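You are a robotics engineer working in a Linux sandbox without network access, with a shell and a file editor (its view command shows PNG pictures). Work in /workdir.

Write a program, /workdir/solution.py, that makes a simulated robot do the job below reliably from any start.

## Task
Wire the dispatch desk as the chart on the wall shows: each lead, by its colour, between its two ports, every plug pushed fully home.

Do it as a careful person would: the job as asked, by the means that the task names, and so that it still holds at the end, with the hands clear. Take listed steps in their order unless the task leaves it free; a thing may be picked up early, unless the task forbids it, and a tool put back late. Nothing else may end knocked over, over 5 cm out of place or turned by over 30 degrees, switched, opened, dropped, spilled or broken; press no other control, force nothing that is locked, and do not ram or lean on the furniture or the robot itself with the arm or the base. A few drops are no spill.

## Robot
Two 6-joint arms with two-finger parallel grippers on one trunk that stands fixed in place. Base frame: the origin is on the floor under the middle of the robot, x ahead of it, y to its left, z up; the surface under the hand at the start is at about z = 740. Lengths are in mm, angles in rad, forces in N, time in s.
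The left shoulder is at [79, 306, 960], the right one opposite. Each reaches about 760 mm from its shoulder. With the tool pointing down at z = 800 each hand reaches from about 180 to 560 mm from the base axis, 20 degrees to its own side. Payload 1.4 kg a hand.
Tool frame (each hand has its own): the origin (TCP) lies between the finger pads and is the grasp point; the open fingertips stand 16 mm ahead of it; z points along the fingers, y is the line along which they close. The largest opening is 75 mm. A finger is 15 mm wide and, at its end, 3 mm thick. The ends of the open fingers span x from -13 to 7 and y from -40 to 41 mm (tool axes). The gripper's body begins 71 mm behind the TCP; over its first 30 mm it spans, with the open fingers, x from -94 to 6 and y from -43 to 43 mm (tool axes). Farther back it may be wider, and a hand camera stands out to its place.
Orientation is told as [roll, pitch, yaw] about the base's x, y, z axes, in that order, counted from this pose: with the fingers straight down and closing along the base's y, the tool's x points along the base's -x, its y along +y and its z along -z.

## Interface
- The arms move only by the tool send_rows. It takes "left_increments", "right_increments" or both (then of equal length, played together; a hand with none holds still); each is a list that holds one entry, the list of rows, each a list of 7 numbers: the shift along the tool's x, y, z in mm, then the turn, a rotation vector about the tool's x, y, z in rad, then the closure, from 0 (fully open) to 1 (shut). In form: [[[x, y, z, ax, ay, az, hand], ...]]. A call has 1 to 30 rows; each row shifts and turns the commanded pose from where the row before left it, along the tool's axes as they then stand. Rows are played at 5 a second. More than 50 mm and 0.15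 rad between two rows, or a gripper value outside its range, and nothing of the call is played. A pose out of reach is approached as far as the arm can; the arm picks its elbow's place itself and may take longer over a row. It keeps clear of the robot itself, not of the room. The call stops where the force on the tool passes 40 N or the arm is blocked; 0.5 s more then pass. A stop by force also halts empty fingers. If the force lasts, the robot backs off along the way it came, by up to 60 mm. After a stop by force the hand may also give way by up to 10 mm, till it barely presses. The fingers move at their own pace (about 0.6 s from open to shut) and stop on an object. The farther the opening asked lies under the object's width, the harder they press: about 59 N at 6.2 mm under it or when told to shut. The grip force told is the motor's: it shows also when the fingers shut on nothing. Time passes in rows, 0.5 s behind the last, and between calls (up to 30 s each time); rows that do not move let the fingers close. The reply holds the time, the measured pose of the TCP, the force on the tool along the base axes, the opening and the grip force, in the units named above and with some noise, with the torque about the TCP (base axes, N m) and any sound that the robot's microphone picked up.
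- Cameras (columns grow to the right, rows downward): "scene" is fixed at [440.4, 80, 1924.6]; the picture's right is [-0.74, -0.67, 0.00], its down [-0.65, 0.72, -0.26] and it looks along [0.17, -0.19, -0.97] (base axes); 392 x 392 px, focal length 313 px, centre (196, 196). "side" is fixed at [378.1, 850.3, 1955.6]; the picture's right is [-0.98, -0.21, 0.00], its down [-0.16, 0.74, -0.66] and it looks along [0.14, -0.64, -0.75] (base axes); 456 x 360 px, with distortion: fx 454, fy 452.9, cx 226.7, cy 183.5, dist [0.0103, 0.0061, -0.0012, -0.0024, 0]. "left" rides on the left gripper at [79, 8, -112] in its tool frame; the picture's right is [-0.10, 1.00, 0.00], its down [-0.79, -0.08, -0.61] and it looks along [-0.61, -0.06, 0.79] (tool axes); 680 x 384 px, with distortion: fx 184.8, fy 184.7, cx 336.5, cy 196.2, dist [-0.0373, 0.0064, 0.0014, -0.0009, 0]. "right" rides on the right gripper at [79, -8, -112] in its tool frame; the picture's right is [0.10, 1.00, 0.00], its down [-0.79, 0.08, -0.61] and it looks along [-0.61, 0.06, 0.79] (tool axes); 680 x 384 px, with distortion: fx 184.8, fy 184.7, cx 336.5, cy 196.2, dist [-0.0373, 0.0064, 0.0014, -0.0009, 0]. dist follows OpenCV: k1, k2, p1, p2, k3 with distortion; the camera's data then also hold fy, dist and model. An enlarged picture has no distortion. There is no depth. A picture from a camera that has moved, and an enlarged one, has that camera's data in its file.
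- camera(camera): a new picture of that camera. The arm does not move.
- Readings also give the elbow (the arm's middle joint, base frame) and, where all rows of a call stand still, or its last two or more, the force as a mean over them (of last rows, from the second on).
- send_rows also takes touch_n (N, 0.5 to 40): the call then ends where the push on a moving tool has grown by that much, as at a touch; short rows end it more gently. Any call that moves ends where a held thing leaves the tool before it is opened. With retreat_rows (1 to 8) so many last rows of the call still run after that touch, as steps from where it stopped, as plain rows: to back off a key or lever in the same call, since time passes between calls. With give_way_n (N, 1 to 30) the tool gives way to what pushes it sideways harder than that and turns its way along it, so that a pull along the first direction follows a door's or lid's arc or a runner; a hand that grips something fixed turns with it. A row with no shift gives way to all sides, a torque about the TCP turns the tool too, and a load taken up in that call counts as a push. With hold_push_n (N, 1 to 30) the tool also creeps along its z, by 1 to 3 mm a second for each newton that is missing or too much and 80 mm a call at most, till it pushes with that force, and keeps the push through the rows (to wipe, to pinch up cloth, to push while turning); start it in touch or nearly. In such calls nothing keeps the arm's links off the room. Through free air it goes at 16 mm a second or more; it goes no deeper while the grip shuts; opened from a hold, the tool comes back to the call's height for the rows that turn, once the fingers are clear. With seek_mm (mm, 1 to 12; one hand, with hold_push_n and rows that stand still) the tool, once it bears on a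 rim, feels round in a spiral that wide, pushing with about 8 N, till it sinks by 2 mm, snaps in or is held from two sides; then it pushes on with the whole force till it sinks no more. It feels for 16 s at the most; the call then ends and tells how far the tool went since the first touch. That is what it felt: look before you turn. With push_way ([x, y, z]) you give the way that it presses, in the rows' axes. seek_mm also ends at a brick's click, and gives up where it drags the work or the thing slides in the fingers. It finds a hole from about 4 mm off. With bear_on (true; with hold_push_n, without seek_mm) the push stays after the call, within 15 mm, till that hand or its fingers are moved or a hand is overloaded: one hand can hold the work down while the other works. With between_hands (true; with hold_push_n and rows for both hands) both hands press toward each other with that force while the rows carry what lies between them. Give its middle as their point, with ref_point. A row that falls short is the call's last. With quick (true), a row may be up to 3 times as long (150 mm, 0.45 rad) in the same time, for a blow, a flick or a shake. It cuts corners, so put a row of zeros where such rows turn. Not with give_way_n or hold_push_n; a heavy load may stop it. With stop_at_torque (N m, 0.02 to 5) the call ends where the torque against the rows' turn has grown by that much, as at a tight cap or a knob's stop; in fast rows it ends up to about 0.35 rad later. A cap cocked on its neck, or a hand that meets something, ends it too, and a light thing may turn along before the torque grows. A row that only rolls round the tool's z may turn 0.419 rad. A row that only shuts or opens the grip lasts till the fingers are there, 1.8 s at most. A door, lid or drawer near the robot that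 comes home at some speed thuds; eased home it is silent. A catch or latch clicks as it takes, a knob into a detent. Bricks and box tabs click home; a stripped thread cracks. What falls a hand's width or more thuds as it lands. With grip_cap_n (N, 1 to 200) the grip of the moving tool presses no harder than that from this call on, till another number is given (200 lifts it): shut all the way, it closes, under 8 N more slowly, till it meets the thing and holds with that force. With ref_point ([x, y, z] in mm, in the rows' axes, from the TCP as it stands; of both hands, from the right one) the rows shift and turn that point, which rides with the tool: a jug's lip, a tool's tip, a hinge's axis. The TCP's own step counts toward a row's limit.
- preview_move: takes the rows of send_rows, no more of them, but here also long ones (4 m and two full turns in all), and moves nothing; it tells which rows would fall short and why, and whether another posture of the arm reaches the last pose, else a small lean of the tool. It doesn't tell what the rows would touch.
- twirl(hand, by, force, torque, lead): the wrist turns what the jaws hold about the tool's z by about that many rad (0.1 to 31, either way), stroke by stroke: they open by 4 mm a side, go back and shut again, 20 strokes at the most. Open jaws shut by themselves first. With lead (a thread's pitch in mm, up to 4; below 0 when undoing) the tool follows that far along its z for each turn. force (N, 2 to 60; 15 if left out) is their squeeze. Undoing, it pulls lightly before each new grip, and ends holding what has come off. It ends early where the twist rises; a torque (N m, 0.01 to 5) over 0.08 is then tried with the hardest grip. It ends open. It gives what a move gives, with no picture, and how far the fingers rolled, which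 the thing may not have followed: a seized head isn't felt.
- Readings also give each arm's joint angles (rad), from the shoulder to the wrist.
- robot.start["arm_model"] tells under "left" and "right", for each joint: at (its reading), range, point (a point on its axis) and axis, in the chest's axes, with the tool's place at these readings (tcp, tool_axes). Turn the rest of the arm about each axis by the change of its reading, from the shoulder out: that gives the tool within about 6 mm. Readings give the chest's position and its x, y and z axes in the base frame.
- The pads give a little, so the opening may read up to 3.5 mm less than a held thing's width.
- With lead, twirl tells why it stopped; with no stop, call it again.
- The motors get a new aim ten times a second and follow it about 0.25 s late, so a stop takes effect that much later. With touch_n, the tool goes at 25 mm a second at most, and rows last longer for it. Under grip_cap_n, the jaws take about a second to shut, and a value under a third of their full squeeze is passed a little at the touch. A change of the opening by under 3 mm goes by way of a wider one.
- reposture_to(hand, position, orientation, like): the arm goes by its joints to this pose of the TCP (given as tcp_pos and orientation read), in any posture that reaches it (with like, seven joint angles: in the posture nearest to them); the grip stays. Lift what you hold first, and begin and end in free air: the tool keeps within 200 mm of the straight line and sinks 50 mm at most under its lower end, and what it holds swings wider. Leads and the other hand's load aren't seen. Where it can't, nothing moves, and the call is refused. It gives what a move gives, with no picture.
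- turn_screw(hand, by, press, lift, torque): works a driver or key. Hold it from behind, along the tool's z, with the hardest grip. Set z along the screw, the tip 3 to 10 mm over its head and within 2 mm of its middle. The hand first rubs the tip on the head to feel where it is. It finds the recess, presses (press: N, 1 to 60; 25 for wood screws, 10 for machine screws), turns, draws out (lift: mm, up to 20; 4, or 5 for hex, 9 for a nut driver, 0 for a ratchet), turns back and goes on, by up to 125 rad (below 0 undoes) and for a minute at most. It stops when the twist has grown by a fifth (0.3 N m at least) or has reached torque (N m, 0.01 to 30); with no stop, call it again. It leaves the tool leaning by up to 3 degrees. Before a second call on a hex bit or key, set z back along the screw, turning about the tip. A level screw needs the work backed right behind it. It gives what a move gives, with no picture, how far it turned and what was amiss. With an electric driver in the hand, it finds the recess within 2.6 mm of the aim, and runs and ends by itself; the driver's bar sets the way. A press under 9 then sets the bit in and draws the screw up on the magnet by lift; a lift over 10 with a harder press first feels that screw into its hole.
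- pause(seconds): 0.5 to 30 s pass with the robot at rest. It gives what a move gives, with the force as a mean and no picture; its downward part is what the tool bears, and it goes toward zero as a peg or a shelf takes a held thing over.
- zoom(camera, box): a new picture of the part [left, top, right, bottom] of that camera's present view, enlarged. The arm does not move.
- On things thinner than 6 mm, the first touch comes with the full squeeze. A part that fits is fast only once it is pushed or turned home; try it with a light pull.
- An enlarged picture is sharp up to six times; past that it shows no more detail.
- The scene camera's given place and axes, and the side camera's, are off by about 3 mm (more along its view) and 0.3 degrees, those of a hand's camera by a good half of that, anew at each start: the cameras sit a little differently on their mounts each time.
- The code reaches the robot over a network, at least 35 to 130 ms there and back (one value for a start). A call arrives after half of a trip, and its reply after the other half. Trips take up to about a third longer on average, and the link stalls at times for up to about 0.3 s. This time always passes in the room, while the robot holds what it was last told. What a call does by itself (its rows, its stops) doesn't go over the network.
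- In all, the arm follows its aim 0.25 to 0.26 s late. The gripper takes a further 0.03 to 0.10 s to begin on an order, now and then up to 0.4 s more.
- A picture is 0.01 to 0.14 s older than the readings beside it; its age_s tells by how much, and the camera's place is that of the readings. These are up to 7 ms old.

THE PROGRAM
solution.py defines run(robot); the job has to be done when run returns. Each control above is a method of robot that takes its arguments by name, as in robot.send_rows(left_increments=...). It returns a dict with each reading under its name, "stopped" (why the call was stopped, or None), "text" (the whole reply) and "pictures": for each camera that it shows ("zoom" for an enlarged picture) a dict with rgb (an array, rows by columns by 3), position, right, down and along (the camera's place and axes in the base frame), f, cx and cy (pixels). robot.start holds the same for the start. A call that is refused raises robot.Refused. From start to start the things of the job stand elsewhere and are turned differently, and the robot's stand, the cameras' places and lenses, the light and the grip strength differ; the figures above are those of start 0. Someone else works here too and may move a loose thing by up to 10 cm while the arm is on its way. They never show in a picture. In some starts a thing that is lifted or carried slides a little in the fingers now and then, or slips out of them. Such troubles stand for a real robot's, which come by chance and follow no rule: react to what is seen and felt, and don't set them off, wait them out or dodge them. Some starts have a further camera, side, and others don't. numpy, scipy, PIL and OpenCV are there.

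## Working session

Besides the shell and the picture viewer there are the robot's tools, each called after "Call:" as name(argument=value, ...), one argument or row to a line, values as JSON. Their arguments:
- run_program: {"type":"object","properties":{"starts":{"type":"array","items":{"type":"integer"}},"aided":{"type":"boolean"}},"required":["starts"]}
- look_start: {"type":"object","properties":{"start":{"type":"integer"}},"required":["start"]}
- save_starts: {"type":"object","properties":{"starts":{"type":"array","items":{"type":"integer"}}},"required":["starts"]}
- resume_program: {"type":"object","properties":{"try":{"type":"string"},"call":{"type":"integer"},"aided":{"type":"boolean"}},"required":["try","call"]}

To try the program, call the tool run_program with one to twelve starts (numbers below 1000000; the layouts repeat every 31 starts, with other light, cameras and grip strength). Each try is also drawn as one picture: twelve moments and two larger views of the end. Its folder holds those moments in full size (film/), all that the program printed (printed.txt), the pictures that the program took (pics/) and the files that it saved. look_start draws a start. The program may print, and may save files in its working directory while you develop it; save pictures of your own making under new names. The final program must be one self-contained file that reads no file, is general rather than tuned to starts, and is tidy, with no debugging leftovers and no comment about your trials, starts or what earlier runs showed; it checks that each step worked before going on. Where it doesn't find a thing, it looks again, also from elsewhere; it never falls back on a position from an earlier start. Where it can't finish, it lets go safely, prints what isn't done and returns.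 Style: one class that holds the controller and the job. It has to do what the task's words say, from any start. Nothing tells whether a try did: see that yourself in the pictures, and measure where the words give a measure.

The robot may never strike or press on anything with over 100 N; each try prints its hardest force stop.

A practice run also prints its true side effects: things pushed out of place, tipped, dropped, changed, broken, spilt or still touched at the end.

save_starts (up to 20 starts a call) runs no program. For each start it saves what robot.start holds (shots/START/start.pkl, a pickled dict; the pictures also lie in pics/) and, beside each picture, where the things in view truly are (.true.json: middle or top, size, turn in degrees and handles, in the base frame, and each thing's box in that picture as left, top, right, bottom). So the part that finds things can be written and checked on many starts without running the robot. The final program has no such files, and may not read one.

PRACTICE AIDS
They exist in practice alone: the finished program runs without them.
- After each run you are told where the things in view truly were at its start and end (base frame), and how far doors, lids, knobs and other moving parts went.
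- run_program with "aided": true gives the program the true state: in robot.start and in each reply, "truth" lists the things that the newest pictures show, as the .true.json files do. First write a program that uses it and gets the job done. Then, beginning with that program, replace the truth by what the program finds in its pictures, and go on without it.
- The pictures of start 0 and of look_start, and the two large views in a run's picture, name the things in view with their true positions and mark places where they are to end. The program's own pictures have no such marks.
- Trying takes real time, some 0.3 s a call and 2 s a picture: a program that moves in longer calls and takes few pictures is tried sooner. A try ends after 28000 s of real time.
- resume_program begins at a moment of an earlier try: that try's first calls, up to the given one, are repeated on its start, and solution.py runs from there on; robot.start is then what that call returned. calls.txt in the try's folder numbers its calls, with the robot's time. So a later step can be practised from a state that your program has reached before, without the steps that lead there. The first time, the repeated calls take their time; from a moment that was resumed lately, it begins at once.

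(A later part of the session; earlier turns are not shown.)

Call:
run_program(
  starts=[18006,19007,2017,9035,4003,10029,12037,6020,25013,26014,27015,28016],
  aided=true,
)

```text
start 18006: the program ran to its end; ended at 1074 s after 821 calls; force stops 0; side effects: none; picture: runs/030_start18006/film.png
truly, at the start (base frame, mm): white lead middle [234.0, -149.0, 743.0]; white plug middle [238.0, -4.0, 745.0], turned -2.0 degrees; white plug middle [229.0, -293.0, 745.0], turned 178.0 degrees; red lead middle [424.0, -198.0, 743.0]; red plug middle [418.0, -23.0, 746.0], turned 2.0 degrees; red plug middle [431.0, -374.0, 746.0], turned -178.0 degrees; yellow lead middle [326.0, -110.0, 743.0]; yellow plug middle [326.0, 37.0, 746.0], turned 0.0 degrees; yellow plug middle [326.0, -257.0, 746.0], turned 180.0 degrees; black lead middle [347.0, -8.0, 743.0]; black plug middle [320.0, 176.0, 746.0], turned 8.0 degrees; black plug middle [372.0, -192.0, 746.0], turned -172.0 degrees; green lead middle [388.0, -111.0, 742.0]; green plug middle [406.0, 138.0, 745.0], turned -4.0 degrees; green plug middle [369.0, -361.0, 745.0], turned 176.0 degrees; brown order box left inner wall middle [345.0, -430.0, 741.0], turned to -0.0 degrees (shut 90.0, open 0.0)
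truly, at the end (base frame, mm): white lead middle [387.0, -220.0, 773.0]; white plug middle [456.0, -165.0, 780.0], turned -89.0 degrees; white plug middle [470.0, -272.0, 780.0], turned -89.0 degrees; red lead middle [356.0, 138.0, 762.0]; red plug middle [442.0, 186.0, 779.0], turned -77.0 degrees; red plug middle [456.0, 120.0, 780.0], turned -90.0 degrees; yellow lead middle [376.0, -2.0, 770.0]; yellow plug middle [458.0, 30.0, 780.0], turned -90.0 degrees; yellow plug middle [458.0, -35.0, 780.0], turned -90.0 degrees; black lead middle [363.0, 0.0, 760.0]; black plug middle [456.0, 75.0, 780.0], turned -91.0 degrees; black plug middle [456.0, -79.0, 780.0], turned -89.0 degrees; green lead middle [352.0, 55.0, 762.0]; green plug middle [428.0, 244.0, 780.0], turned -78.0 degrees; green plug middle [456.0, -121.0, 780.0], turned -90.0 degrees; brown order box left front ear middle [276.0, -493.0, 741.0], turned to -0.0 degrees (shut 90.0, open 0.0)
truly, parts that move: brown order box left inner wall turns from 90 (shut) to 0 (open) degrees: -0 at the start, -0 to -0 on the way, -0 at the end; brown order box left front ear turns from 90 (shut) to 0 (open) degrees: -0 at the start, -0 to -0 on the way, -0 at the end

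start 19007: the program ran to its end; ended at 2202 s after 1558 calls; force stops 0; side effects: yellow lead a is still touched; picture: runs/030_start19007/film.png
truly, at the start (base frame, mm): white lead middle [364.0, -45.0, 744.0]; white plug middle [378.0, 98.0, 745.0], turned -13.0 degrees; white plug middle [390.0, -185.0, 747.0], turned -159.0 degrees; red lead middle [343.0, -202.0, 745.0]; red plug middle [445.0, -72.0, 746.0], turned -56.0 degrees; red plug middle [303.0, -370.0, 746.0], turned 175.0 degrees; yellow lead middle [376.0, -160.0, 743.0]; yellow plug middle [376.0, -13.0, 746.0], turned 0.0 degrees; yellow plug middle [376.0, -307.0, 746.0], turned 180.0 degrees; black lead middle [464.0, -134.0, 743.0]; black plug middle [463.0, 51.0, 746.0], turned 0.0 degrees; black plug middle [462.0, -320.0, 746.0], turned 180.0 degrees; green lead middle [315.0, -48.0, 742.0]; green plug middle [360.0, 197.0, 745.0], turned -8.0 degrees; green plug middle [280.0, -294.0, 745.0], turned -176.0 degrees; brown order box left inner wall middle [395.0, -480.0, 741.0], turned to -0.0 degrees (shut 90.0, open 0.0)
truly, at the end (base frame, mm): white lead middle [463.0, -221.0, 770.0]; white plug middle [504.0, -214.0, 780.0], turned -92.0 degrees; white plug middle [496.0, -314.0, 780.0], turned -99.0 degrees; red lead middle [420.0, 29.0, 758.0]; red plug middle [497.0, 151.0, 780.0], turned 91.0 degrees; red plug middle [368.0, -68.0, 746.0], turned -103.0 degrees; yellow lead middle [435.0, -140.0, 776.0]; yellow plug middle [394.0, -90.0, 751.0], turned -29.0 degrees; yellow plug middle [507.0, -86.0, 780.0], turned -87.0 degrees; black lead middle [435.0, -68.0, 758.0]; black plug middle [505.0, 25.0, 780.0], turned -92.0 degrees; black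 plug middle [505.0, -128.0, 779.0], turned -59.0 degrees; green lead middle [424.0, 16.0, 758.0]; green plug middle [496.0, 211.0, 780.0], turned -89.0 degrees; green plug middle [505.0, -171.0, 779.0], turned -90.0 degrees; small computer middle [595.0, -150.0, 776.0], turned -90.0 degrees
truly, parts that move: brown order box left inner wall turns from 90 (shut) to 0 (open) degrees: -0 at the start, -0 to -0 on the way, -0 at the end; brown order box left front ear turns from 90 (shut) to 0 (open) degrees: -0 at the start, -0 to -0 on the way, -0 at the end
Setback: the fingers did not close on the red plug.
Setback: something held the left arm back.
Setback: something held the left arm back.
Setback: something held the left arm back.
Setback: something held the left arm back.
Setback: something held the right arm back.
Setback: something held the left arm back.
Setback: something held the left arm back.
Setback: something held the right arm back.
Setback: something held the left arm back.
Setback: something held the left arm back.
Setback: something held the right arm back.
Setback: something held the left arm back.
Setback: the yellow plug has slid in the fingers.
time cap

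start 2017: the program ran to its end; ended at 1209 s after 894 calls; force stops 0; side effects: none; picture: runs/030_start2017/film.png
truly, at the start (base frame, mm): white lead middle [255.0, -112.0, 743.0]; white plug middle [259.0, 33.0, 745.0], turned -1.0 degrees; white plug middle [252.0, -256.0, 745.0], turned 179.0 degrees; red lead middle [302.0, -137.0, 743.0]; red plug middle [292.0, 38.0, 746.0], turned 4.0 degrees; red plug middle [315.0, -313.0, 746.0], turned -176.0 degrees; yellow lead middle [326.0, -70.0, 743.0]; yellow plug middle [326.0, 77.0, 746.0], turned 0.0 degrees; yellow plug middle [325.0, -218.0, 746.0], turned 180.0 degrees; black lead middle [356.0, -106.0, 743.0]; black plug middle [363.0, 80.0, 746.0], turned -2.0 degrees; black plug middle [348.0, -292.0, 746.0], turned 178.0 degrees; green lead middle [410.0, -139.0, 742.0]; green plug middle [399.0, 110.0, 745.0], turned 2.0 degrees; green plug middle [421.0, -390.0, 745.0], turned -178.0 degrees; postal scale middle [537.0, -269.0, 780.0], turned -89.0 degrees
truly, at the end (base frame, mm): white lead middle [373.0, -212.0, 772.0]; white plug middle [456.0, -164.0, 780.0], turned -90.0 degrees; white plug middle [441.0, -271.0, 780.0], turned -89.0 degrees; red lead middle [353.0, 133.0, 762.0]; red plug middle [433.0, 184.0, 780.0], turned -73.0 degrees; red plug middle [456.0, 120.0, 780.0], turned -90.0 degrees; yellow lead middle [376.0, -4.0, 769.0]; yellow plug middle [457.0, 30.0, 780.0], turned -90.0 degrees; yellow plug middle [458.0, -36.0, 780.0], turned -89.0 degrees; black lead middle [364.0, -5.0, 760.0]; black plug middle [456.0, 75.0, 780.0], turned -90.0 degrees; black plug middle [456.0, -78.0, 780.0], turned -90.0 degrees; green lead middle [344.0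, 48.0, 758.0]; green plug middle [413.0, 241.0, 780.0], turned -72.0 degrees; green plug middle [456.0, -121.0, 780.0], turned -90.0 degrees; thermal printer middle [523.0, 245.0, 808.0], turned -72.0 degrees
truly, parts that move: brown order box left inner wall turns from 90 (shut) to 0 (open) degrees: -0 at the start, -0 to -0 on the way, -0 at the end

start 9035: the program ran to its end; ended at 1175 s after 904 calls; force stops 0; side effects: none; picture: runs/030_start9035/film.png
truly, at the start (base frame, mm): white lead middle [263.0, -178.0, 743.0]; white plug middle [261.0, -32.0, 745.0], turned 1.0 degrees; white plug middle [265.0, -322.0, 745.0], turned -179.0 degrees; red lead middle [294.0, -160.0, 743.0]; red plug middle [295.0, 16.0, 746.0], turned 0.0 degrees; red plug middle [295.0, -336.0, 746.0], turned -180.0 degrees; yellow lead middle [326.0, -160.0, 743.0]; yellow plug middle [326.0, -13.0, 746.0], turned 1.0 degrees; yellow plug middle [326.0, -307.0, 746.0], turned 180.0 degrees; black lead middle [345.0, -146.0, 745.0]; black plug middle [332.0, 25.0, 746.0], turned 24.0 degrees; black plug middle [244.0, -277.0, 746.0], turned 118.0 degrees; green lead middle [356.0, -154.0, 742.0]; green plug middle [363.0, 94.0, 745.0], turned -5.0 degrees; green plug middle [360.0, -404.0, 745.0], turned 177.0 degrees; brown order box left inner wall middle [345.0, -480.0, 741.0], turned to -0.0 degrees (shut 90.0, open 0.0)
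truly, at the end (base frame, mm): white lead middle [362.0, -251.0, 772.0]; white plug middle [456.0, -215.0, 780.0], turned -90.0 degrees; white plug middle [418.0, -316.0, 780.0], turned -97.0 degrees; red lead middle [369.0, 115.0, 761.0]; red plug middle [466.0, 148.0, 780.0], turned -90.0 degrees; red plug middle [456.0, 70.0, 780.0], turned -90.0 degrees; yellow lead middle [381.0, -56.0, 765.0]; yellow plug middle [457.0, -20.0, 780.0], turned -90.0 degrees; yellow plug middle [458.0, -85.0, 780.0], turned -90.0 degrees; black lead middle [363.0, -45.0, 761.0]; black plug middle [456.0, 25.0, 780.0], turned -91.0 degrees; black plug middle [456.0, -129.0, 780.0], turned -88.0 degrees; green lead middle [381.0, 18.0, 756.0]; green plug middle [464.0, 207.0, 780.0], turned -89.0 degrees; green plug middle [456.0, -171.0, 780.0], turned -90.0 degrees; brown order box left front ear middle [276.0, -543.0, 741.0], turned to -0.0 degrees (shut 90.0, open 0.0)
truly, parts that move: brown order box left inner wall turns from 90 (shut) to 0 (open) degrees: -0 at the start, -0 to -0 on the way, -0 at the end; brown order box left front ear turns from 90 (shut) to 0 (open) degrees: -0 at the start, -0 to -0 on the way, -0 at the end

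start 4003: the program ran to its end; ended at 2202 s after 1610 calls; force stops 0; side effects: none; picture: runs/030_start4003/film.png
truly, at the start (base frame, mm): white lead middle [364.0, -45.0, 744.0]; white plug middle [378.0, 98.0, 745.0], turned -13.0 degrees; white plug middle [390.0, -185.0, 747.0], turned -159.0 degrees; red lead middle [343.0, -202.0, 745.0]; red plug middle [445.0, -72.0, 746.0], turned -56.0 degrees; red plug middle [303.0, -370.0, 746.0], turned 175.0 degrees; yellow lead middle [376.0, -160.0, 743.0]; yellow plug middle [376.0, -12.0, 746.0], turned 0.0 degrees; yellow plug middle [376.0, -307.0, 746.0], turned -180.0 degrees; black lead middle [464.0, -134.0, 743.0]; black plug middle [463.0, 52.0, 746.0], turned 0.0 degrees; black plug middle [462.0, -320.0, 746.0], turned 180.0 degrees; green lead middle [315.0, -48.0, 742.0]; green plug middle [360.0, 197.0, 745.0], turned -8.0 degrees; green plug middle [280.0, -294.0, 745.0], turned -176.0 degrees; brown order box left inner wall middle [395.0, -480.0, 741.0], turned to -0.0 degrees (shut 90.0, open 0.0)
truly, at the end (base frame, mm): white lead middle [451.0, -208.0, 769.0]; white plug middle [505.0, -216.0, 780.0], turned -87.0 degrees; white plug middle [425.0, -269.0, 748.0], turned -72.0 degrees; red lead middle [446.0, 151.0, 777.0]; red plug middle [497.0, 152.0, 780.0], turned 90.0 degrees; red plug middle [506.0, 70.0, 780.0], turned -90.0 degrees; yellow lead middle [454.0, -97.0, 775.0]; yellow plug middle [507.0, -21.0, 780.0], turned -88.0 degrees; yellow plug middle [507.0, -87.0, 780.0], turned -86.0 degrees; black lead middle [445.0, -83.0, 757.0]; black plug middle [506.0, 25.0, 780.0], turned -90.0 degrees; black plug middle [506.0, -129.0, 779.0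], turned -62.0 degrees; green lead middle [422.0, 25.0, 763.0]; green plug middle [496.0, 212.0, 780.0], turned -90.0 degrees; green plug middle [505.0, -170.0, 780.0], turned -94.0 degrees; postal scale middle [593.0, -320.0, 780.0], turned -92.0 degrees
truly, parts that move: brown order box left inner wall turns from 90 (shut) to 0 (open) degrees: -0 at the start, -0 to -0 on the way, -0 at the end; brown order box left front ear turns from 90 (shut) to 0 (open) degrees: -0 at the start, -0 to -0 on the way, -0 at the end
Setback: something held the right arm back.
Setback: the fingers did not close on the white plug.
Setback: the fingers did not close on the white plug.
Setback: something held the right arm back.
Setback: something held the right arm back.
Setback: something held the right arm back.
Setback: the white cable does not lie where it was seen.
Setback: the right arm was stopped.
Setback: the white plug slipped out of the fingers.
Setback: the white plug lies out of the wrist's reach.
Setback: the fingers did not close on the white plug.
Setback: the white plug does not lie as it was seen.
Setback: something held the right arm back.
Setback: something held the right arm back.
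Setback: something held the right arm back.
Setback: the white plug does not lie as it was seen.
time cap

start 10029: the program ran to its end; ended at 1616 s after 1228 calls; force stops 0; side effects: none; picture: runs/030_start10029/film.png
truly, at the start (base frame, mm): white lead middle [446.0, -51.0, 743.0]; white plug middle [400.0, 86.0, 745.0], turned 17.0 degrees; white plug middle [488.0, -189.0, 745.0], turned -167.0 degrees; red lead middle [471.0, -197.0, 745.0]; red plug middle [455.0, -22.0, 747.0], turned 3.0 degrees; red plug middle [480.0, -371.0, 746.0], turned -179.0 degrees; yellow lead middle [377.0, -157.0, 743.0]; yellow plug middle [377.0, -10.0, 746.0], turned 0.0 degrees; yellow plug middle [378.0, -305.0, 746.0], turned -180.0 degrees; black lead middle [408.0, -160.0, 743.0]; black plug middle [407.0, 26.0, 746.0], turned 1.0 degrees; black plug middle [407.0, -346.0, 746.0], turned 180.0 degrees; green lead middle [450.0, -56.0, 744.0]; green plug middle [417.0, 191.0, 745.0], turned 6.0 degrees; green plug middle [493.0, -302.0, 746.0], turned -166.0 degrees; brown order box left inner wall middle [395.0, -480.0, 741.0], turned to -0.0 degrees (shut 90.0, open 0.0)
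truly, at the end (base frame, mm): white lead middle [426.0, -262.0, 772.0]; white plug middle [506.0, -215.0, 781.0], turned -90.0 degrees; white plug middle [499.0, -321.0, 780.0], turned -90.0 degrees; red lead middle [417.0, 78.0, 766.0]; red plug middle [500.0, 143.0, 780.0], turned -89.0 degrees; red plug middle [506.0, 70.0, 780.0], turned -90.0 degrees; yellow lead middle [430.0, -41.0, 768.0]; yellow plug middle [507.0, -20.0, 780.0], turned -90.0 degrees; yellow plug middle [508.0, -86.0, 780.0], turned -90.0 degrees; black lead middle [414.0, -57.0, 761.0]; black plug middle [506.0, 25.0, 779.0], turned -90.0 degrees; black plug middle [506.0, -129.0, 780.0], turned -89.0 degrees; green lead middle [418.0, 15.0, 757.0]; green plug middle [498.0, 203.0, 780.0], turned -88.0 degrees; green plug middle [506.0, -171.0, 780.0], turned -90.0 degrees; brown order box left front ear middle [326.0, -543.0, 741.0], turned to -0.0 degrees (shut 90.0, open 0.0)
truly, parts that move: brown order box left inner wall turns from 90 (shut) to 0 (open) degrees: -0 at the start, -0 to -0 on the way, -0 at the end; brown order box left front ear turns from 90 (shut) to 0 (open) degrees: -0 at the start, -0 to -0 on the way, -0 at the end
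Setback: the green plug has tipped in the fingers.
Setback: the red plug does not lie as it was seen.
Setback: the red plug does not lie as it was seen.
Setback: something held the left arm back.
Setback: something held the right arm back.
Setback: something held the right arm back.
Setback: something held the right arm back.

start 12037: the program ran to its end; ended at 1191 s after 961 calls; force stops 0; side effects: none; picture: runs/030_start12037/film.png
truly, at the start (base frame, mm): white lead middle [244.0, 8.0, 743.0]; white plug middle [240.0, 154.0, 745.0], turned 1.0 degrees; white plug middle [247.0, -136.0, 745.0], turned -179.0 degrees; red lead middle [352.0, -159.0, 743.0]; red plug middle [412.0, 6.0, 746.0], turned -20.0 degrees; red plug middle [295.0, -326.0, 746.0], turned 162.0 degrees; yellow lead middle [347.0, -100.0, 745.0]; yellow plug middle [326.0, 45.0, 746.0], turned 1.0 degrees; yellow plug middle [391.0, -241.0, 748.0], turned -158.0 degrees; black lead middle [373.0, -99.0, 744.0]; black plug middle [364.0, 86.0, 746.0], turned 1.0 degrees; black plug middle [366.0, -282.0, 746.0], turned 168.0 degrees; green lead middle [428.0, -36.0, 742.0]; green plug middle [430.0, 213.0, 745.0], turned -1.0 degrees; green plug middle [426.0, -287.0, 745.0], turned 179.0 degrees; postal scale middle [538.0, -269.0, 780.0], turned -92.0 degrees
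truly, at the end (base frame, mm): white lead middle [373.0, -207.0, 771.0]; white plug middle [455.0, -165.0, 780.0], turned -89.0 degrees; white plug middle [442.0, -265.0, 780.0], turned -92.0 degrees; red lead middle [418.0, 120.0, 772.0]; red plug middle [469.0, 200.0, 780.0], turned -91.0 degrees; red plug middle [456.0, 120.0, 780.0], turned -90.0 degrees; yellow lead middle [388.0, 25.0, 772.0]; yellow plug middle [457.0, 30.0, 780.0], turned -90.0 degrees; yellow plug middle [458.0, -35.0, 780.0], turned -90.0 degrees; black lead middle [367.0, 17.0, 766.0]; black plug middle [456.0, 75.0, 780.0], turned -90.0 degrees; black plug middle [456.0, -79.0, 780.0], turned -89.0 degrees; green lead middle [389.0, 67.0, 770.0]; green plug middle [467.0, 260.0, 780.0], turned -90.0 degrees; green plug middle [456.0, -121.0, 780.0], turned -90.0 degrees; brown order box left front ear middle [276.0, -493.0, 741.0], turned to -0.0 degrees (shut 90.0, open 0.0)
truly, parts that move: brown order box left front ear turns from 90 (shut) to 0 (open) degrees: -0 at the start, -0 to -0 on the way, -0 at the end; brown order box left inner wall turns from 90 (shut) to 0 (open) degrees: -0 at the start, -0 to -0 on the way, -0 at the end

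start 6020: the program ran to its end; ended at 1395 s after 1099 calls; force stops 0; side effects: none; picture: runs/030_start6020/film.png
truly, at the start (base frame, mm): white lead middle [240.0, -80.0, 743.0]; white plug middle [242.0, 66.0, 745.0], turned -1.0 degrees; white plug middle [239.0, -224.0, 745.0], turned 179.0 degrees; red lead middle [393.0, -74.0, 744.0]; red plug middle [356.0, 96.0, 746.0], turned 4.0 degrees; red plug middle [459.0, -237.0, 746.0], turned -153.0 degrees; yellow lead middle [326.0, -160.0, 743.0]; yellow plug middle [325.0, -13.0, 746.0], turned 2.0 degrees; yellow plug middle [326.0, -307.0, 746.0], turned 180.0 degrees; black lead middle [363.0, -179.0, 743.0]; black plug middle [338.0, 5.0, 746.0], turned 14.0 degrees; black plug middle [367.0, -364.0, 746.0], turned -180.0 degrees; green lead middle [419.0, -213.0, 742.0]; green plug middle [406.0, 36.0, 745.0], turned 3.0 degrees; green plug middle [429.0, -463.0, 745.0], turned -177.0 degrees; brown order box left inner wall middle [345.0, -480.0, 741.0], turned to -0.0 degrees (shut 90.0, open 0.0)
truly, at the end (base frame, mm): white lead middle [378.0, -248.0, 775.0]; white plug middle [456.0, -214.0, 779.0], turned -90.0 degrees; white plug middle [442.0, -320.0, 780.0], turned -92.0 degrees; red lead middle [358.0, 86.0, 760.0]; red plug middle [443.0, 137.0, 779.0], turned -73.0 degrees; red plug middle [456.0, 70.0, 780.0], turned -90.0 degrees; yellow lead middle [377.0, -54.0, 771.0]; yellow plug middle [458.0, -20.0, 780.0], turned -90.0 degrees; yellow plug middle [458.0, -85.0, 780.0], turned -90.0 degrees; black lead middle [363.0, -60.0, 763.0]; black plug middle [455.0, 25.0, 779.0], turned 123.0 degrees; black plug middle [456.0, -129.0, 780.0],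 turned -90.0 degrees; green lead middle [361.0, -6.0, 767.0]; green plug middle [424.0, 193.0, 780.0], turned -72.0 degrees; green plug middle [456.0, -171.0, 780.0], turned -90.0 degrees; brown order box left front ear middle [276.0, -543.0, 742.0], turned to -0.0 degrees (shut 90.0, open 0.0)
truly, parts that move: brown order box left inner wall turns from 90 (shut) to 0 (open) degrees: -0 at the start, -0 to -0 on the way, -0 at the end; brown order box left front ear turns from 90 (shut) to 0 (open) degrees: -0 at the start, -0 to -0 on the way, -0 at the end; brown order box left wall top turns from 90 (shut) to 0 (open) degrees: -0 at the start, -0 to -0 on the way, 0 at the end
Setback: the fingers did not close on the yellow plug.
Setback: something lies under the fingers.
Setback: something lies under the fingers.
Setback: something held the right arm back.
Setback: something held the right arm back.

start 25013: the program ran to its end; ended at 1316 s after 992 calls; force stops 0; side effects: none; picture: runs/030_start25013/film.png
truly, at the start (base frame, mm): white lead middle [300.0, -107.0, 743.0]; white plug middle [304.0, 39.0, 745.0], turned -2.0 degrees; white plug middle [296.0, -251.0, 745.0], turned 178.0 degrees; red lead middle [343.0, -137.0, 743.0]; red plug middle [345.0, 39.0, 746.0], turned 0.0 degrees; red plug middle [343.0, -313.0, 746.0], turned 180.0 degrees; yellow lead middle [466.0, -139.0, 743.0]; yellow plug middle [455.0, 8.0, 746.0], turned 4.0 degrees; yellow plug middle [478.0, -286.0, 746.0], turned -176.0 degrees; black lead middle [391.0, -157.0, 743.0]; black plug middle [383.0, 28.0, 746.0], turned 2.0 degrees; black plug middle [397.0, -343.0, 746.0], turned -178.0 degrees; green lead middle [320.0,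 -69.0, 742.0]; green plug middle [337.0, 179.0, 745.0], turned -4.0 degrees; green plug middle [302.0, -319.0, 745.0], turned 176.0 degrees; brown order box left inner wall middle [395.0, -480.0, 741.0], turned to -0.0 degrees (shut 90.0, open 0.0)
truly, at the end (base frame, mm): white lead middle [429.0, -260.0, 772.0]; white plug middle [506.0, -214.0, 780.0], turned -90.0 degrees; white plug middle [504.0, -315.0, 780.0], turned -90.0 degrees; red lead middle [398.0, 100.0, 772.0]; red plug middle [478.0, 147.0, 780.0], turned -87.0 degrees; red plug middle [506.0, 70.0, 779.0], turned -89.0 degrees; yellow lead middle [427.0, -53.0, 767.0]; yellow plug middle [508.0, -20.0, 780.0], turned -90.0 degrees; yellow plug middle [508.0, -86.0, 780.0], turned -90.0 degrees; black lead middle [413.0, -49.0, 760.0]; black plug middle [506.0, 25.0, 780.0], turned -91.0 degrees; black plug middle [506.0, -129.0, 780.0], turned -89.0 degrees; green lead middle [417.0, 23.0, 766.0]; green plug middle [473.0, 207.0, 780.0], turned -87.0 degrees; green plug middle [506.0, -171.0, 780.0], turned -90.0 degrees; brown order box left front ear middle [326.0, -543.0, 741.0], turned to -0.0 degrees (shut 90.0, open 0.0)
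truly, parts that move: brown order box left inner wall turns from 90 (shut) to 0 (open) degrees: -0 at the start, -0 to -0 on the way, -0 at the end; brown order box left front ear turns from 90 (shut) to 0 (open) degrees: -0 at the start, -0 to -0 on the way, -0 at the end

start 26014: the program ran to its end; ended at 1185 s after 899 calls; force stops 0; side effects: none; picture: runs/030_start26014/film.png
truly, at the start (base frame, mm): white lead middle [253.0, -72.0, 743.0]; white plug middle [250.0, 74.0, 745.0], turned 2.0 degrees; white plug middle [250.0, -216.0, 745.0], turned 176.0 degrees; red lead middle [275.0, -124.0, 743.0]; red plug middle [291.0, 51.0, 746.0], turned -5.0 degrees; red plug middle [259.0, -299.0, 746.0], turned 170.0 degrees; yellow lead middle [326.0, -110.0, 743.0]; yellow plug middle [326.0, 37.0, 746.0], turned 0.0 degrees; yellow plug middle [326.0, -257.0, 746.0], turned 180.0 degrees; black lead middle [360.0, -112.0, 743.0]; black plug middle [357.0, 73.0, 746.0], turned 1.0 degrees; black plug middle [360.0, -298.0, 746.0], turned -180.0 degrees; green lead middle [398.0, -111.0, 742.0]; green plug middle [402.0, 138.0, 745.0], turned -1.0 degrees; green plug middle [394.0, -361.0, 745.0], turned 179.0 degrees; postal scale middle [550.0, -265.0, 780.0], turned -90.0 degrees
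truly, at the end (base frame, mm): white lead middle [378.0, -211.0, 772.0]; white plug middle [456.0, -165.0, 780.0], turned -90.0 degrees; white plug middle [455.0, -265.0, 780.0], turned -90.0 degrees; red lead middle [391.0, 116.0, 768.0]; red plug middle [438.0, 197.0, 780.0], turned -84.0 degrees; red plug middle [456.0, 120.0, 780.0], turned -90.0 degrees; yellow lead middle [376.0, -1.0, 771.0]; yellow plug middle [458.0, 30.0, 780.0], turned -90.0 degrees; yellow plug middle [458.0, -35.0, 780.0], turned -90.0 degrees; black lead middle [370.0, 4.0, 758.0]; black plug middle [456.0, 75.0, 779.0], turned -91.0 degrees; black plug middle [456.0, -79.0, 780.0], turned -90.0 degrees; green lead middle [360.0, 62.0, 756.0]; green plug middle [429.0, 256.0, 780.0], turned -83.0 degrees; green plug middle [456.0, -121.0, 780.0], turned -90.0 degrees; brown order box left front ear middle [276.0, -493.0, 741.0], turned to -0.0 degrees (shut 90.0, open 0.0)
truly, parts that move: brown order box left front ear turns from 90 (shut) to 0 (open) degrees: -0 at the start, -0 to -0 on the way, -0 at the end; brown order box left inner wall turns from 90 (shut) to 0 (open) degrees: -0 at the start, -0 to -0 on the way, -0 at the end

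start 27015: the program ran to its end; ended at 1348 s after 1053 calls; force stops 0; side effects: none; picture: runs/030_start27015/film.png
truly, at the start (base frame, mm): white lead middle [263.0, -178.0, 743.0]; white plug middle [261.0, -32.0, 745.0], turned 1.0 degrees; white plug middle [265.0, -322.0, 745.0], turned -179.0 degrees; red lead middle [294.0, -160.0, 743.0]; red plug middle [295.0, 16.0, 746.0], turned 0.0 degrees; red plug middle [295.0, -336.0, 746.0], turned -180.0 degrees; yellow lead middle [326.0, -160.0, 743.0]; yellow plug middle [326.0, -12.0, 746.0], turned 1.0 degrees; yellow plug middle [326.0, -307.0, 746.0], turned -180.0 degrees; black lead middle [345.0, -146.0, 745.0]; black plug middle [332.0, 25.0, 746.0], turned 24.0 degrees; black plug middle [244.0, -277.0, 746.0], turned 118.0 degrees; green lead middle [357.0, -154.0, 742.0]; green plug middle [363.0, 94.0, 745.0], turned -5.0 degrees; green plug middle [360.0, -404.0, 745.0], turned 177.0 degrees; postal scale middle [513.0, -327.0, 780.0], turned -97.0 degrees
truly, at the end (base frame, mm): white lead middle [362.0, -251.0, 771.0]; white plug middle [456.0, -215.0, 780.0], turned -90.0 degrees; white plug middle [417.0, -316.0, 779.0], turned -96.0 degrees; red lead middle [368.0, 114.0, 761.0]; red plug middle [466.0, 148.0, 780.0], turned -89.0 degrees; red plug middle [456.0, 70.0, 780.0], turned -90.0 degrees; yellow lead middle [398.0, -77.0, 776.0]; yellow plug middle [457.0, -20.0, 780.0], turned 90.0 degrees; yellow plug middle [458.0, -85.0, 780.0], turned -90.0 degrees; black lead middle [388.0, -42.0, 791.0]; black plug middle [456.0, 25.0, 779.0], turned -91.0 degrees; black plug middle [456.0, -128.0, 779.0], turned -87.0 degrees; green lead middle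 [381.0, 20.0, 757.0]; green plug middle [464.0, 208.0, 780.0], turned -89.0 degrees; green plug middle [456.0, -171.0, 780.0], turned -90.0 degrees
truly, parts that move: brown order box left inner wall turns from 90 (shut) to 0 (open) degrees: -0 at the start, -0 to -0 on the way, -0 at the end
Setback: something held the left arm back.
Setback: the fingers did not close on the yellow plug.

start 28016: the program ran to its end; ended at 1101 s after 861 calls; force stops 0; side effects: none; picture: runs/030_start28016/film.png
truly, at the start (base frame, mm): white lead middle [295.0, -42.0, 743.0]; white plug middle [292.0, 104.0, 745.0], turned 1.0 degrees; white plug middle [298.0, -186.0, 745.0], turned -179.0 degrees; red lead middle [326.0, -103.0, 743.0]; red plug middle [332.0, 72.0, 746.0], turned -1.0 degrees; red plug middle [321.0, -279.0, 746.0], turned 178.0 degrees; yellow lead middle [372.0, -60.0, 744.0]; yellow plug middle [367.0, 87.0, 747.0], turned 1.0 degrees; yellow plug middle [376.0, -208.0, 746.0], turned -180.0 degrees; black lead middle [387.0, -19.0, 743.0]; black plug middle [339.0, 158.0, 746.0], turned 7.0 degrees; black plug middle [423.0, -197.0, 746.0], turned 177.0 degrees; green lead middle [435.0, 0.0, 742.0]; green plug middle [382.0, 243.0, 745.0], turned 12.0 degrees; green plug middle [489.0, -245.0, 745.0], turned -168.0 degrees; brown order box left inner wall middle [395.0, -380.0, 741.0], turned to -0.0 degrees (shut 90.0, open 0.0)
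truly, at the end (base frame, mm): white lead middle [435.0, -162.0, 773.0]; white plug middle [505.0, -114.0, 780.0], turned -90.0 degrees; white plug middle [519.0, -215.0, 780.0], turned -93.0 degrees; red lead middle [422.0, 218.0, 760.0]; red plug middle [522.0, 252.0, 779.0], turned -90.0 degrees; red plug middle [506.0, 170.0, 779.0], turned -90.0 degrees; yellow lead middle [426.0, 48.0, 770.0]; yellow plug middle [507.0, 80.0, 780.0], turned -90.0 degrees; yellow plug middle [508.0, 15.0, 780.0], turned -90.0 degrees; black lead middle [412.0, 51.0, 759.0]; black plug middle [506.0, 125.0, 779.0], turned -89.0 degrees; black plug middle [505.0, -28.0, 779.0], turned -90.0 degrees; green lead middle [437.0, 123.0, 757.0]; green plug middle [522.0, 312.0, 780.0], turned -90.0 degrees; green plug middle [505.0, -71.0, 780.0], turned -90.0 degrees; brown order box left front ear middle [326.0, -443.0, 741.0], turned to -0.0 degrees (shut 90.0, open 0.0)
truly, parts that move: brown order box left inner wall turns from 90 (shut) to 0 (open) degrees: -0 at the start, -0 to -0 on the way, -0 at the end; brown order box left front ear turns from 90 (shut) to 0 (open) degrees: -0 at the start, -0 to -0 on the way, -0 at the end
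```

```bash
cd /workdir && python3 tools/story.py 030_start19007 | cut -c1-220
```

```text
030_start19007
31/94 yellow power R 40 0 19 0 10 0 370 -18 90: h.95 d0.7 w13.2 m1.9. m1.9. m2.0. m2.0 OK
80/161 yellow computer L 46 0 19 0 10 6 360 -242 -97: h.99 d-1.4 w13.2 m2.1. m2.0. m2.0. OK
126/226 black power R 40 0 23 0 10 136 460 48 90: h.77 d-3.3 w10.3 m1.3. m1.1. m1.1.. m1.2. OK
201/313 black computer R -20 0 14 0 10 147 454 -296 -99: h.9 d-1.3 w10.8 LAY 359 -253 746 -40 0 0 r 138  d0.9
238/360 black computer R 40 0 19 0 10 0 357 -271 -72: h.96 d0.7 w10.6 m1.4. m0.9. m0.6. OK
295/427 white computer R 40 0 19 0 10 0 372 115 90: h.84 d-0.5 w15.8 m1.3. m1.7. m1.5 OK
355/499 white scale R 46 0 19 0 6 CR 44 438 -234 -70: h.92(p21 r-90) h.94 d-1.4 d0.6 w12.7 m1.8. m1.5. m1.4. m1.5 OK
434/592 red printer R 20 0 14 0 6 CR 132 424 -84 106: h.67 d-2.1 d-0.9 w10.6 LAY 403 87 746 20 0 0 r 137  d-4.3
492/669 red printer L 40 0 19 0 10 23 396 101 62: h.99 d-1.2 w10.3 m1.7. m1.8. m1.9 OK
554/740 red power R 0 0 14 0 6 CR 231 459 -164 -79: h.84(p13 r4) h.92(p14 r3) d2.6 d6 w3.1 !!the fingers did not close on the red 
580/778 red power R 0 0 14 14 6 CR 254 468 -162 -78: h.75(p17 r4) h.89(p16 r0) d2.4 d0.7 w10.6 LAY 370 -117 746 -80 0 0 r 143  d0.6
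624/837 red power L 40 0 19 0 10 0 365 -111 -109: h.94(p25 r1) h.97(p23 r-2) d-1.7 w10.9 m1.3 !!something held the left arm back LAY 348 -66 746 -100 0 0 l 99  d7.8
684/908 red power L 40 0 19 0 10 0 364 -40 -97: h.86 d-1.3 w10.3 m1.8 !!something held the left arm back LAY 370 2 746 -100 0 0 l 73  d0.6
739/975 tug red 390.1 6.7 746 : d-0.9 w0.6
763/1014 red power L 40 0 19 0 10 17 394 15 -108: h.86 d-2.2 w10.3 m1.6 !!something held the left arm back LAY 370 36 746 -100 0 0 l 52  !!something held the left arm back d-3.4
812/1077 red power L 20 0 14 0 10 151 403 26 -110: h.82 d-2.1 w10.4 LAY 370 36 746 -100 0 0 l 43  !!something held the left arm back d-0.6
872/1207 tug red 398.5 19.5 746 : d0.9 w0.3 !!something held the right arm back
895/1250 red power L 46 0 19 0 6 111 400 10 -97: h.85 d-0.6 w10.5 m1.6 LAY 384 37 746 -100 0 0 l 56  !!something held the left arm back d-0.7
931/1300 green printer L 0 0 14 0 10 115 358 196 81: h.99 d-1.2 w12.9 LAY 395 259 745 60 0 0 l 63  d-3.6
968/1348 green printer L 40 0 19 0 10 0 392 258 61: h.99 d-1.5 w12.8 m2.1. m2.0. m2.0. OK
1028/1417 green computer L 40 0 14 0 10 125 287 -199 -95: h.99 d0.9 w15.7 LAY 362 -166 745 -40 0 0 l 94  d-0.5
1068/1472 green computer R 40 0 19 0 10 0 359 -166 -57: h.99 d-0.4 w15.8 m2.0. m1.9. m1.9 OK
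1125/1536 red power L 0 0 23 0 6 CR 248 410 28 -114: h.82 d-2.2 d0.9 w10.7 LAY 362 37 746 -100 0 0 l 55  !!something held the left arm back d-0.1
1168/1598 tug red 392.9 10.8 746 : d-1.6 w0.5 !!something held the right arm back
1192/1643 red power L 20 0 7 0 6 167 389 6 -100: h.8 d-1.1 w10.5 LAY 362 37 746 -100 0 0 l 54  !!something held the left arm back d0.8
1227/1696 red power L 0 0 7 0 6 209 388 17 -109: h.84(p-2 r13) d2.4 w10.4 LAY 362 37 746 -100 0 0 l 49  !!something held the left arm back d2.4
1259/1744 tug red 389.6 11.9 746 : d-1.5 w0 !!something held the right arm back
1308/1870 red power L 46 0 19 0 10 130 387 4 -96: f? h.78 d-0.7 w10.3 m1.8 ! ['heard: pop'] !!something held the left arm back LAY 363 22 746 -100 0 0 l 56  d-2.2
1367/1942 inspect green printer:.0.
1369/1947 inspect red printer:.0.
1371/1949 inspect black power:.1.5
1373/1952 inspect yellow power:.?
1376/1964 inspect yellow computer:.-0.5
1378/1966 inspect black computer:.? w10.3 MISS HELD
1403/1994 inspect green computer:.-0.5
1405/1995 inspect white computer:.-0.5
1407/1997 inspect white scale:.-1.
1413/2004 yellow power L 40 0 23 0 6 CR 84 450 1 45: f? h.66 h.84(p20 r4) d1.6 d-0.3 w13.8 w13.6 m1.4. m1.7. m1.8 !!the yellow plug has slid in the finge LAY 374 -30 746 40 0 0 l 97  d-1.1
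1489/2100 yellow power L 0 0 7 0 10 147 370 -31 57: h.85 d2.8 w13.4 LAY 341 -13 746 60 0 0 l 39  d1.5
1522/2149 tug yellow 341.8 -28.7 7: d-0.6 w1.7
1547/2183 yellow power R 40 0 23 0 6 43 392 -97 60: h.81(p10 r-17) d-0.2 w13.6
```

```bash
cd /workdir && python3 tools/story.py 030_start4003 | cut -c1-220
```

```text
030_start4003
31/93 yellow power R 40 0 19 0 10 0 370 -20 91: h.98 d0.3 w13.3 m1.8. m1.8. m1.9. OK
75/153 yellow computer L 46 0 19 0 10 6 362 -243 -96: h.99 d-0.8 w13.3 m2.0. m1.9. m1.9 OK
120/218 black power R 40 0 23 0 10 122 459 47 90: h.73 d-3.3 w10.6 m1.2. m1.2. m1.2. OK
185/295 black computer R -20 0 14 0 10 125 454 -287 -110: h.87 d-1.4 w10.6 LAY 372 -235 746 -40 0 0 r 128  d1.1
224/344 black computer R 40 0 19 0 10 0 366 -274 -80: h.93 d0.1 w10.6 m1.5. m0.9. m0.8. OK
284/414 white computer R 40 0 19 0 10 0 371 118 89: h.88 d-1 w16 m1.2. m1.6. m1.8. m1.8 OK
353/497 white scale R 46 0 23 0 10 84 451 -216 -65: h.75 d-0.9 w12.9 m0.8 !!something held the right arm back LAY 427 -303 745 -60 0 0 r 63  !!something held the right arm back d8.7
394/550 white scale R 46 0 23 0 6 CR 211 452 -231 -52: h.83 d3.8 d8.7 w0 !!the fingers did not close on the whit
418/590 tug white 451.7 -229.7 : d5.6 w1.5
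438/620 white scale R 40 0 19 14 6 244 455 -224 -56: h.91 d7.7 w0 !!the fingers did not close on the whit
453/645 white scale R 46 0 23 0 6 CR 258 457 -217 -58: h.69 d-1.7 ! ['heard: pop'] d-1.8 w12.9 m0.9 !!something held the right arm back LAY 405 -286 745 -60 0 0 r 50  !!something held the right arm back d9.9
515/721 inspect black power:.1.
517/727 inspect yellow power:.0.5
520/739 inspect yellow computer:.0.
522/741 inspect black computer:.? w10.6 MISS HELD
547/769 inspect white computer:.?
553/776 white computer R 40 0 19 0 10 2 437 -263 -15: h.72(p3 r13) d-0.6 w16.3 m0.3. m0.5. m0.5 OK
602/837 tug white 464.9 -222.7 : d6.4 w2.7
622/867 white scale R 40 0 19 0 6 213 470 -219 -1: h.89(p14 r8) d-1.7 w13.3 m2.0 LAY 394 -320 745 0 0 0 r 87  !!something held the right arm back d6.4
652/911 white scale R 46 0 19 0 10 92 455 -228 -12: h.95(p1 r18) d-0.5 w12.5 m1.2 !!something held the right arm back LAY 427 -303 745 -20 0 0 r 64  !!something held the right arm back d0
691/965 tug white 445.1 -245.2 : !!the white cable does not lie where it
699/976 green printer L 0 0 14 0 10 115 354 194 81: h.99 d-0.9 w12.9 LAY 427 207 745 60 0 0 l 61  d-3.2
734/1024 green printer L 40 0 19 0 10 0 423 204 60: h.99 d-1.3 w12.9 m2.1. m2.0. m2.1 OK
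793/1092 green computer L 40 0 14 0 10 125 286 -201 -96: h.99 d0.5 w16 LAY 372 -166 745 -40 0 0 l 95  d-1.7
834/1148 green computer R 40 0 19 0 10 0 369 -169 -53: h.99 d0.5 w16 m1.9. m1.8. m1.9. OK
891/1214 red power R 20 0 14 0 10 115 287 -393 -123: h.98 d0.2 w10.6 LAY 339 -387 746 -80 0 0 r 224  d0.6
926/1259 red power R 40 0 19 0 10 0 342 -394 -73: h d0.4 w10.6 m1.8. m1.8. m1.9. OK
995/1335 tug red 423.3 -76.2 746.: d-0.4 w0
1021/1370 red printer L 40 0 19 0 10 0 396 -119 -17: h.97 d-0.4 w10.6 m1.6. m1.7. m1.8 OK
1076/1435 white scale R 46 0 23 0 6 CR 190 457 -191 -13: h.75(p-0 r17) ! ['heard: pop', 'stopped in row 5 (right hand): the held th !!the right arm was stopped
1085/1452 inspect green printer:.0.
1087/1457 inspect red printer:.0.5
1089/1459 inspect red power:.1.
1091/1462 inspect black power:.2.
1093/1464 inspect yellow power:.0.5
1096/1475 inspect yellow computer:.-1.
1098/1478 inspect black computer:.? w10.3 MISS HELD
1123/1506 inspect green computer:.-0.
1125/1507 inspect white computer:.? w0 !!the white plug slipped out of the fin
1138/1525 white scale L 46 180 7 0 6 CR 272 455 -193 167: h.96(p-3 r-20) !!the white plug lies out of the wrist'
1148/1550 white computer R 40 0 23 14 10 236 485 -206 -15: h.94(p4 r21) d0.7 w16.3 m1.7. m1.5. m1.7. m1.7.. m1.7 OK
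1215/1633 tug white 453.5 -226.8 : d-0.7 w3.4
1237/1670 white scale R 40 0 23 0 6 CR 338 460 -226 -10: h.97 d4.7 d5.7 w0 !!the fingers did not close on the whit
1260/1704 white scale L 46 180 7 14 10 326 459 -220 165: h.9 !!the white plug does not lie as it was
1270/1729 tug white 427.8 -202.1 : d7.6 w3 BYHAND
1300/1787 tug white 466.8 -222.1 : d4.4 w3.4
1321/1816 white scale R 40 0 19 0 10 100 447 -232 -34: h.96 d-0.8 w12.9 m1.2 !!something held the right arm back LAY 417 -284 745 -20 0 0 r 51  ! ['heard: pop'] !!something held the right arm back d1
1359/1868 inspect green printer:.-0.5
1361/1872 inspect red printer:.0.5
1363/1874 inspect red power:.1.
1365/1877 inspect black power:.1.5
1367/1879 inspect yellow power:.-0.
1370/1891 inspect yellow computer:.-1.
1372/1893 inspect black computer:.? w10.3 MISS HELD
1397/1921 inspect green computer:.-1.
1399/1923 inspect white computer:.?
1405/1930 white computer R 40 0 19 0 10 0 481 -256 -17: h.96(p14 r1) d-1.3 w16 m1.4. m1.3. m1.4 OK
1456/1994 white scale R 40 0 19 0 10 0 439 -238 -34: h.98(p-0 r19) d-0.7 w12.5 m1.2 !!something held the right arm back LAY 406 -302 745 -40 0 0 r 47  !!something held the right arm back d1.9
1499/2051 tug white 417.2 -260.1 : d-0.5 w1.9
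1523/2083 white scale R 46 0 19 0 10 56 426 -234 -48: h.89(p-1 r43) h.9(p3 r42) d0.6 w12.5 m1.6 !!something held the right arm back LAY 406 -268 745 -40 0 0 r 42  d1.4
1575/2145 white scale R 40 0 23 0 6 CR 138 428 -170 65: h.51(p4 r15) !!the white plug does not lie as it was
1583/2161 tug white 427.6 -170.2 : d-0.6 w1.1
1607/2193 white scale R 20 180 14 0 10 199 418 -275 -161: h.94(p6 r16)
```

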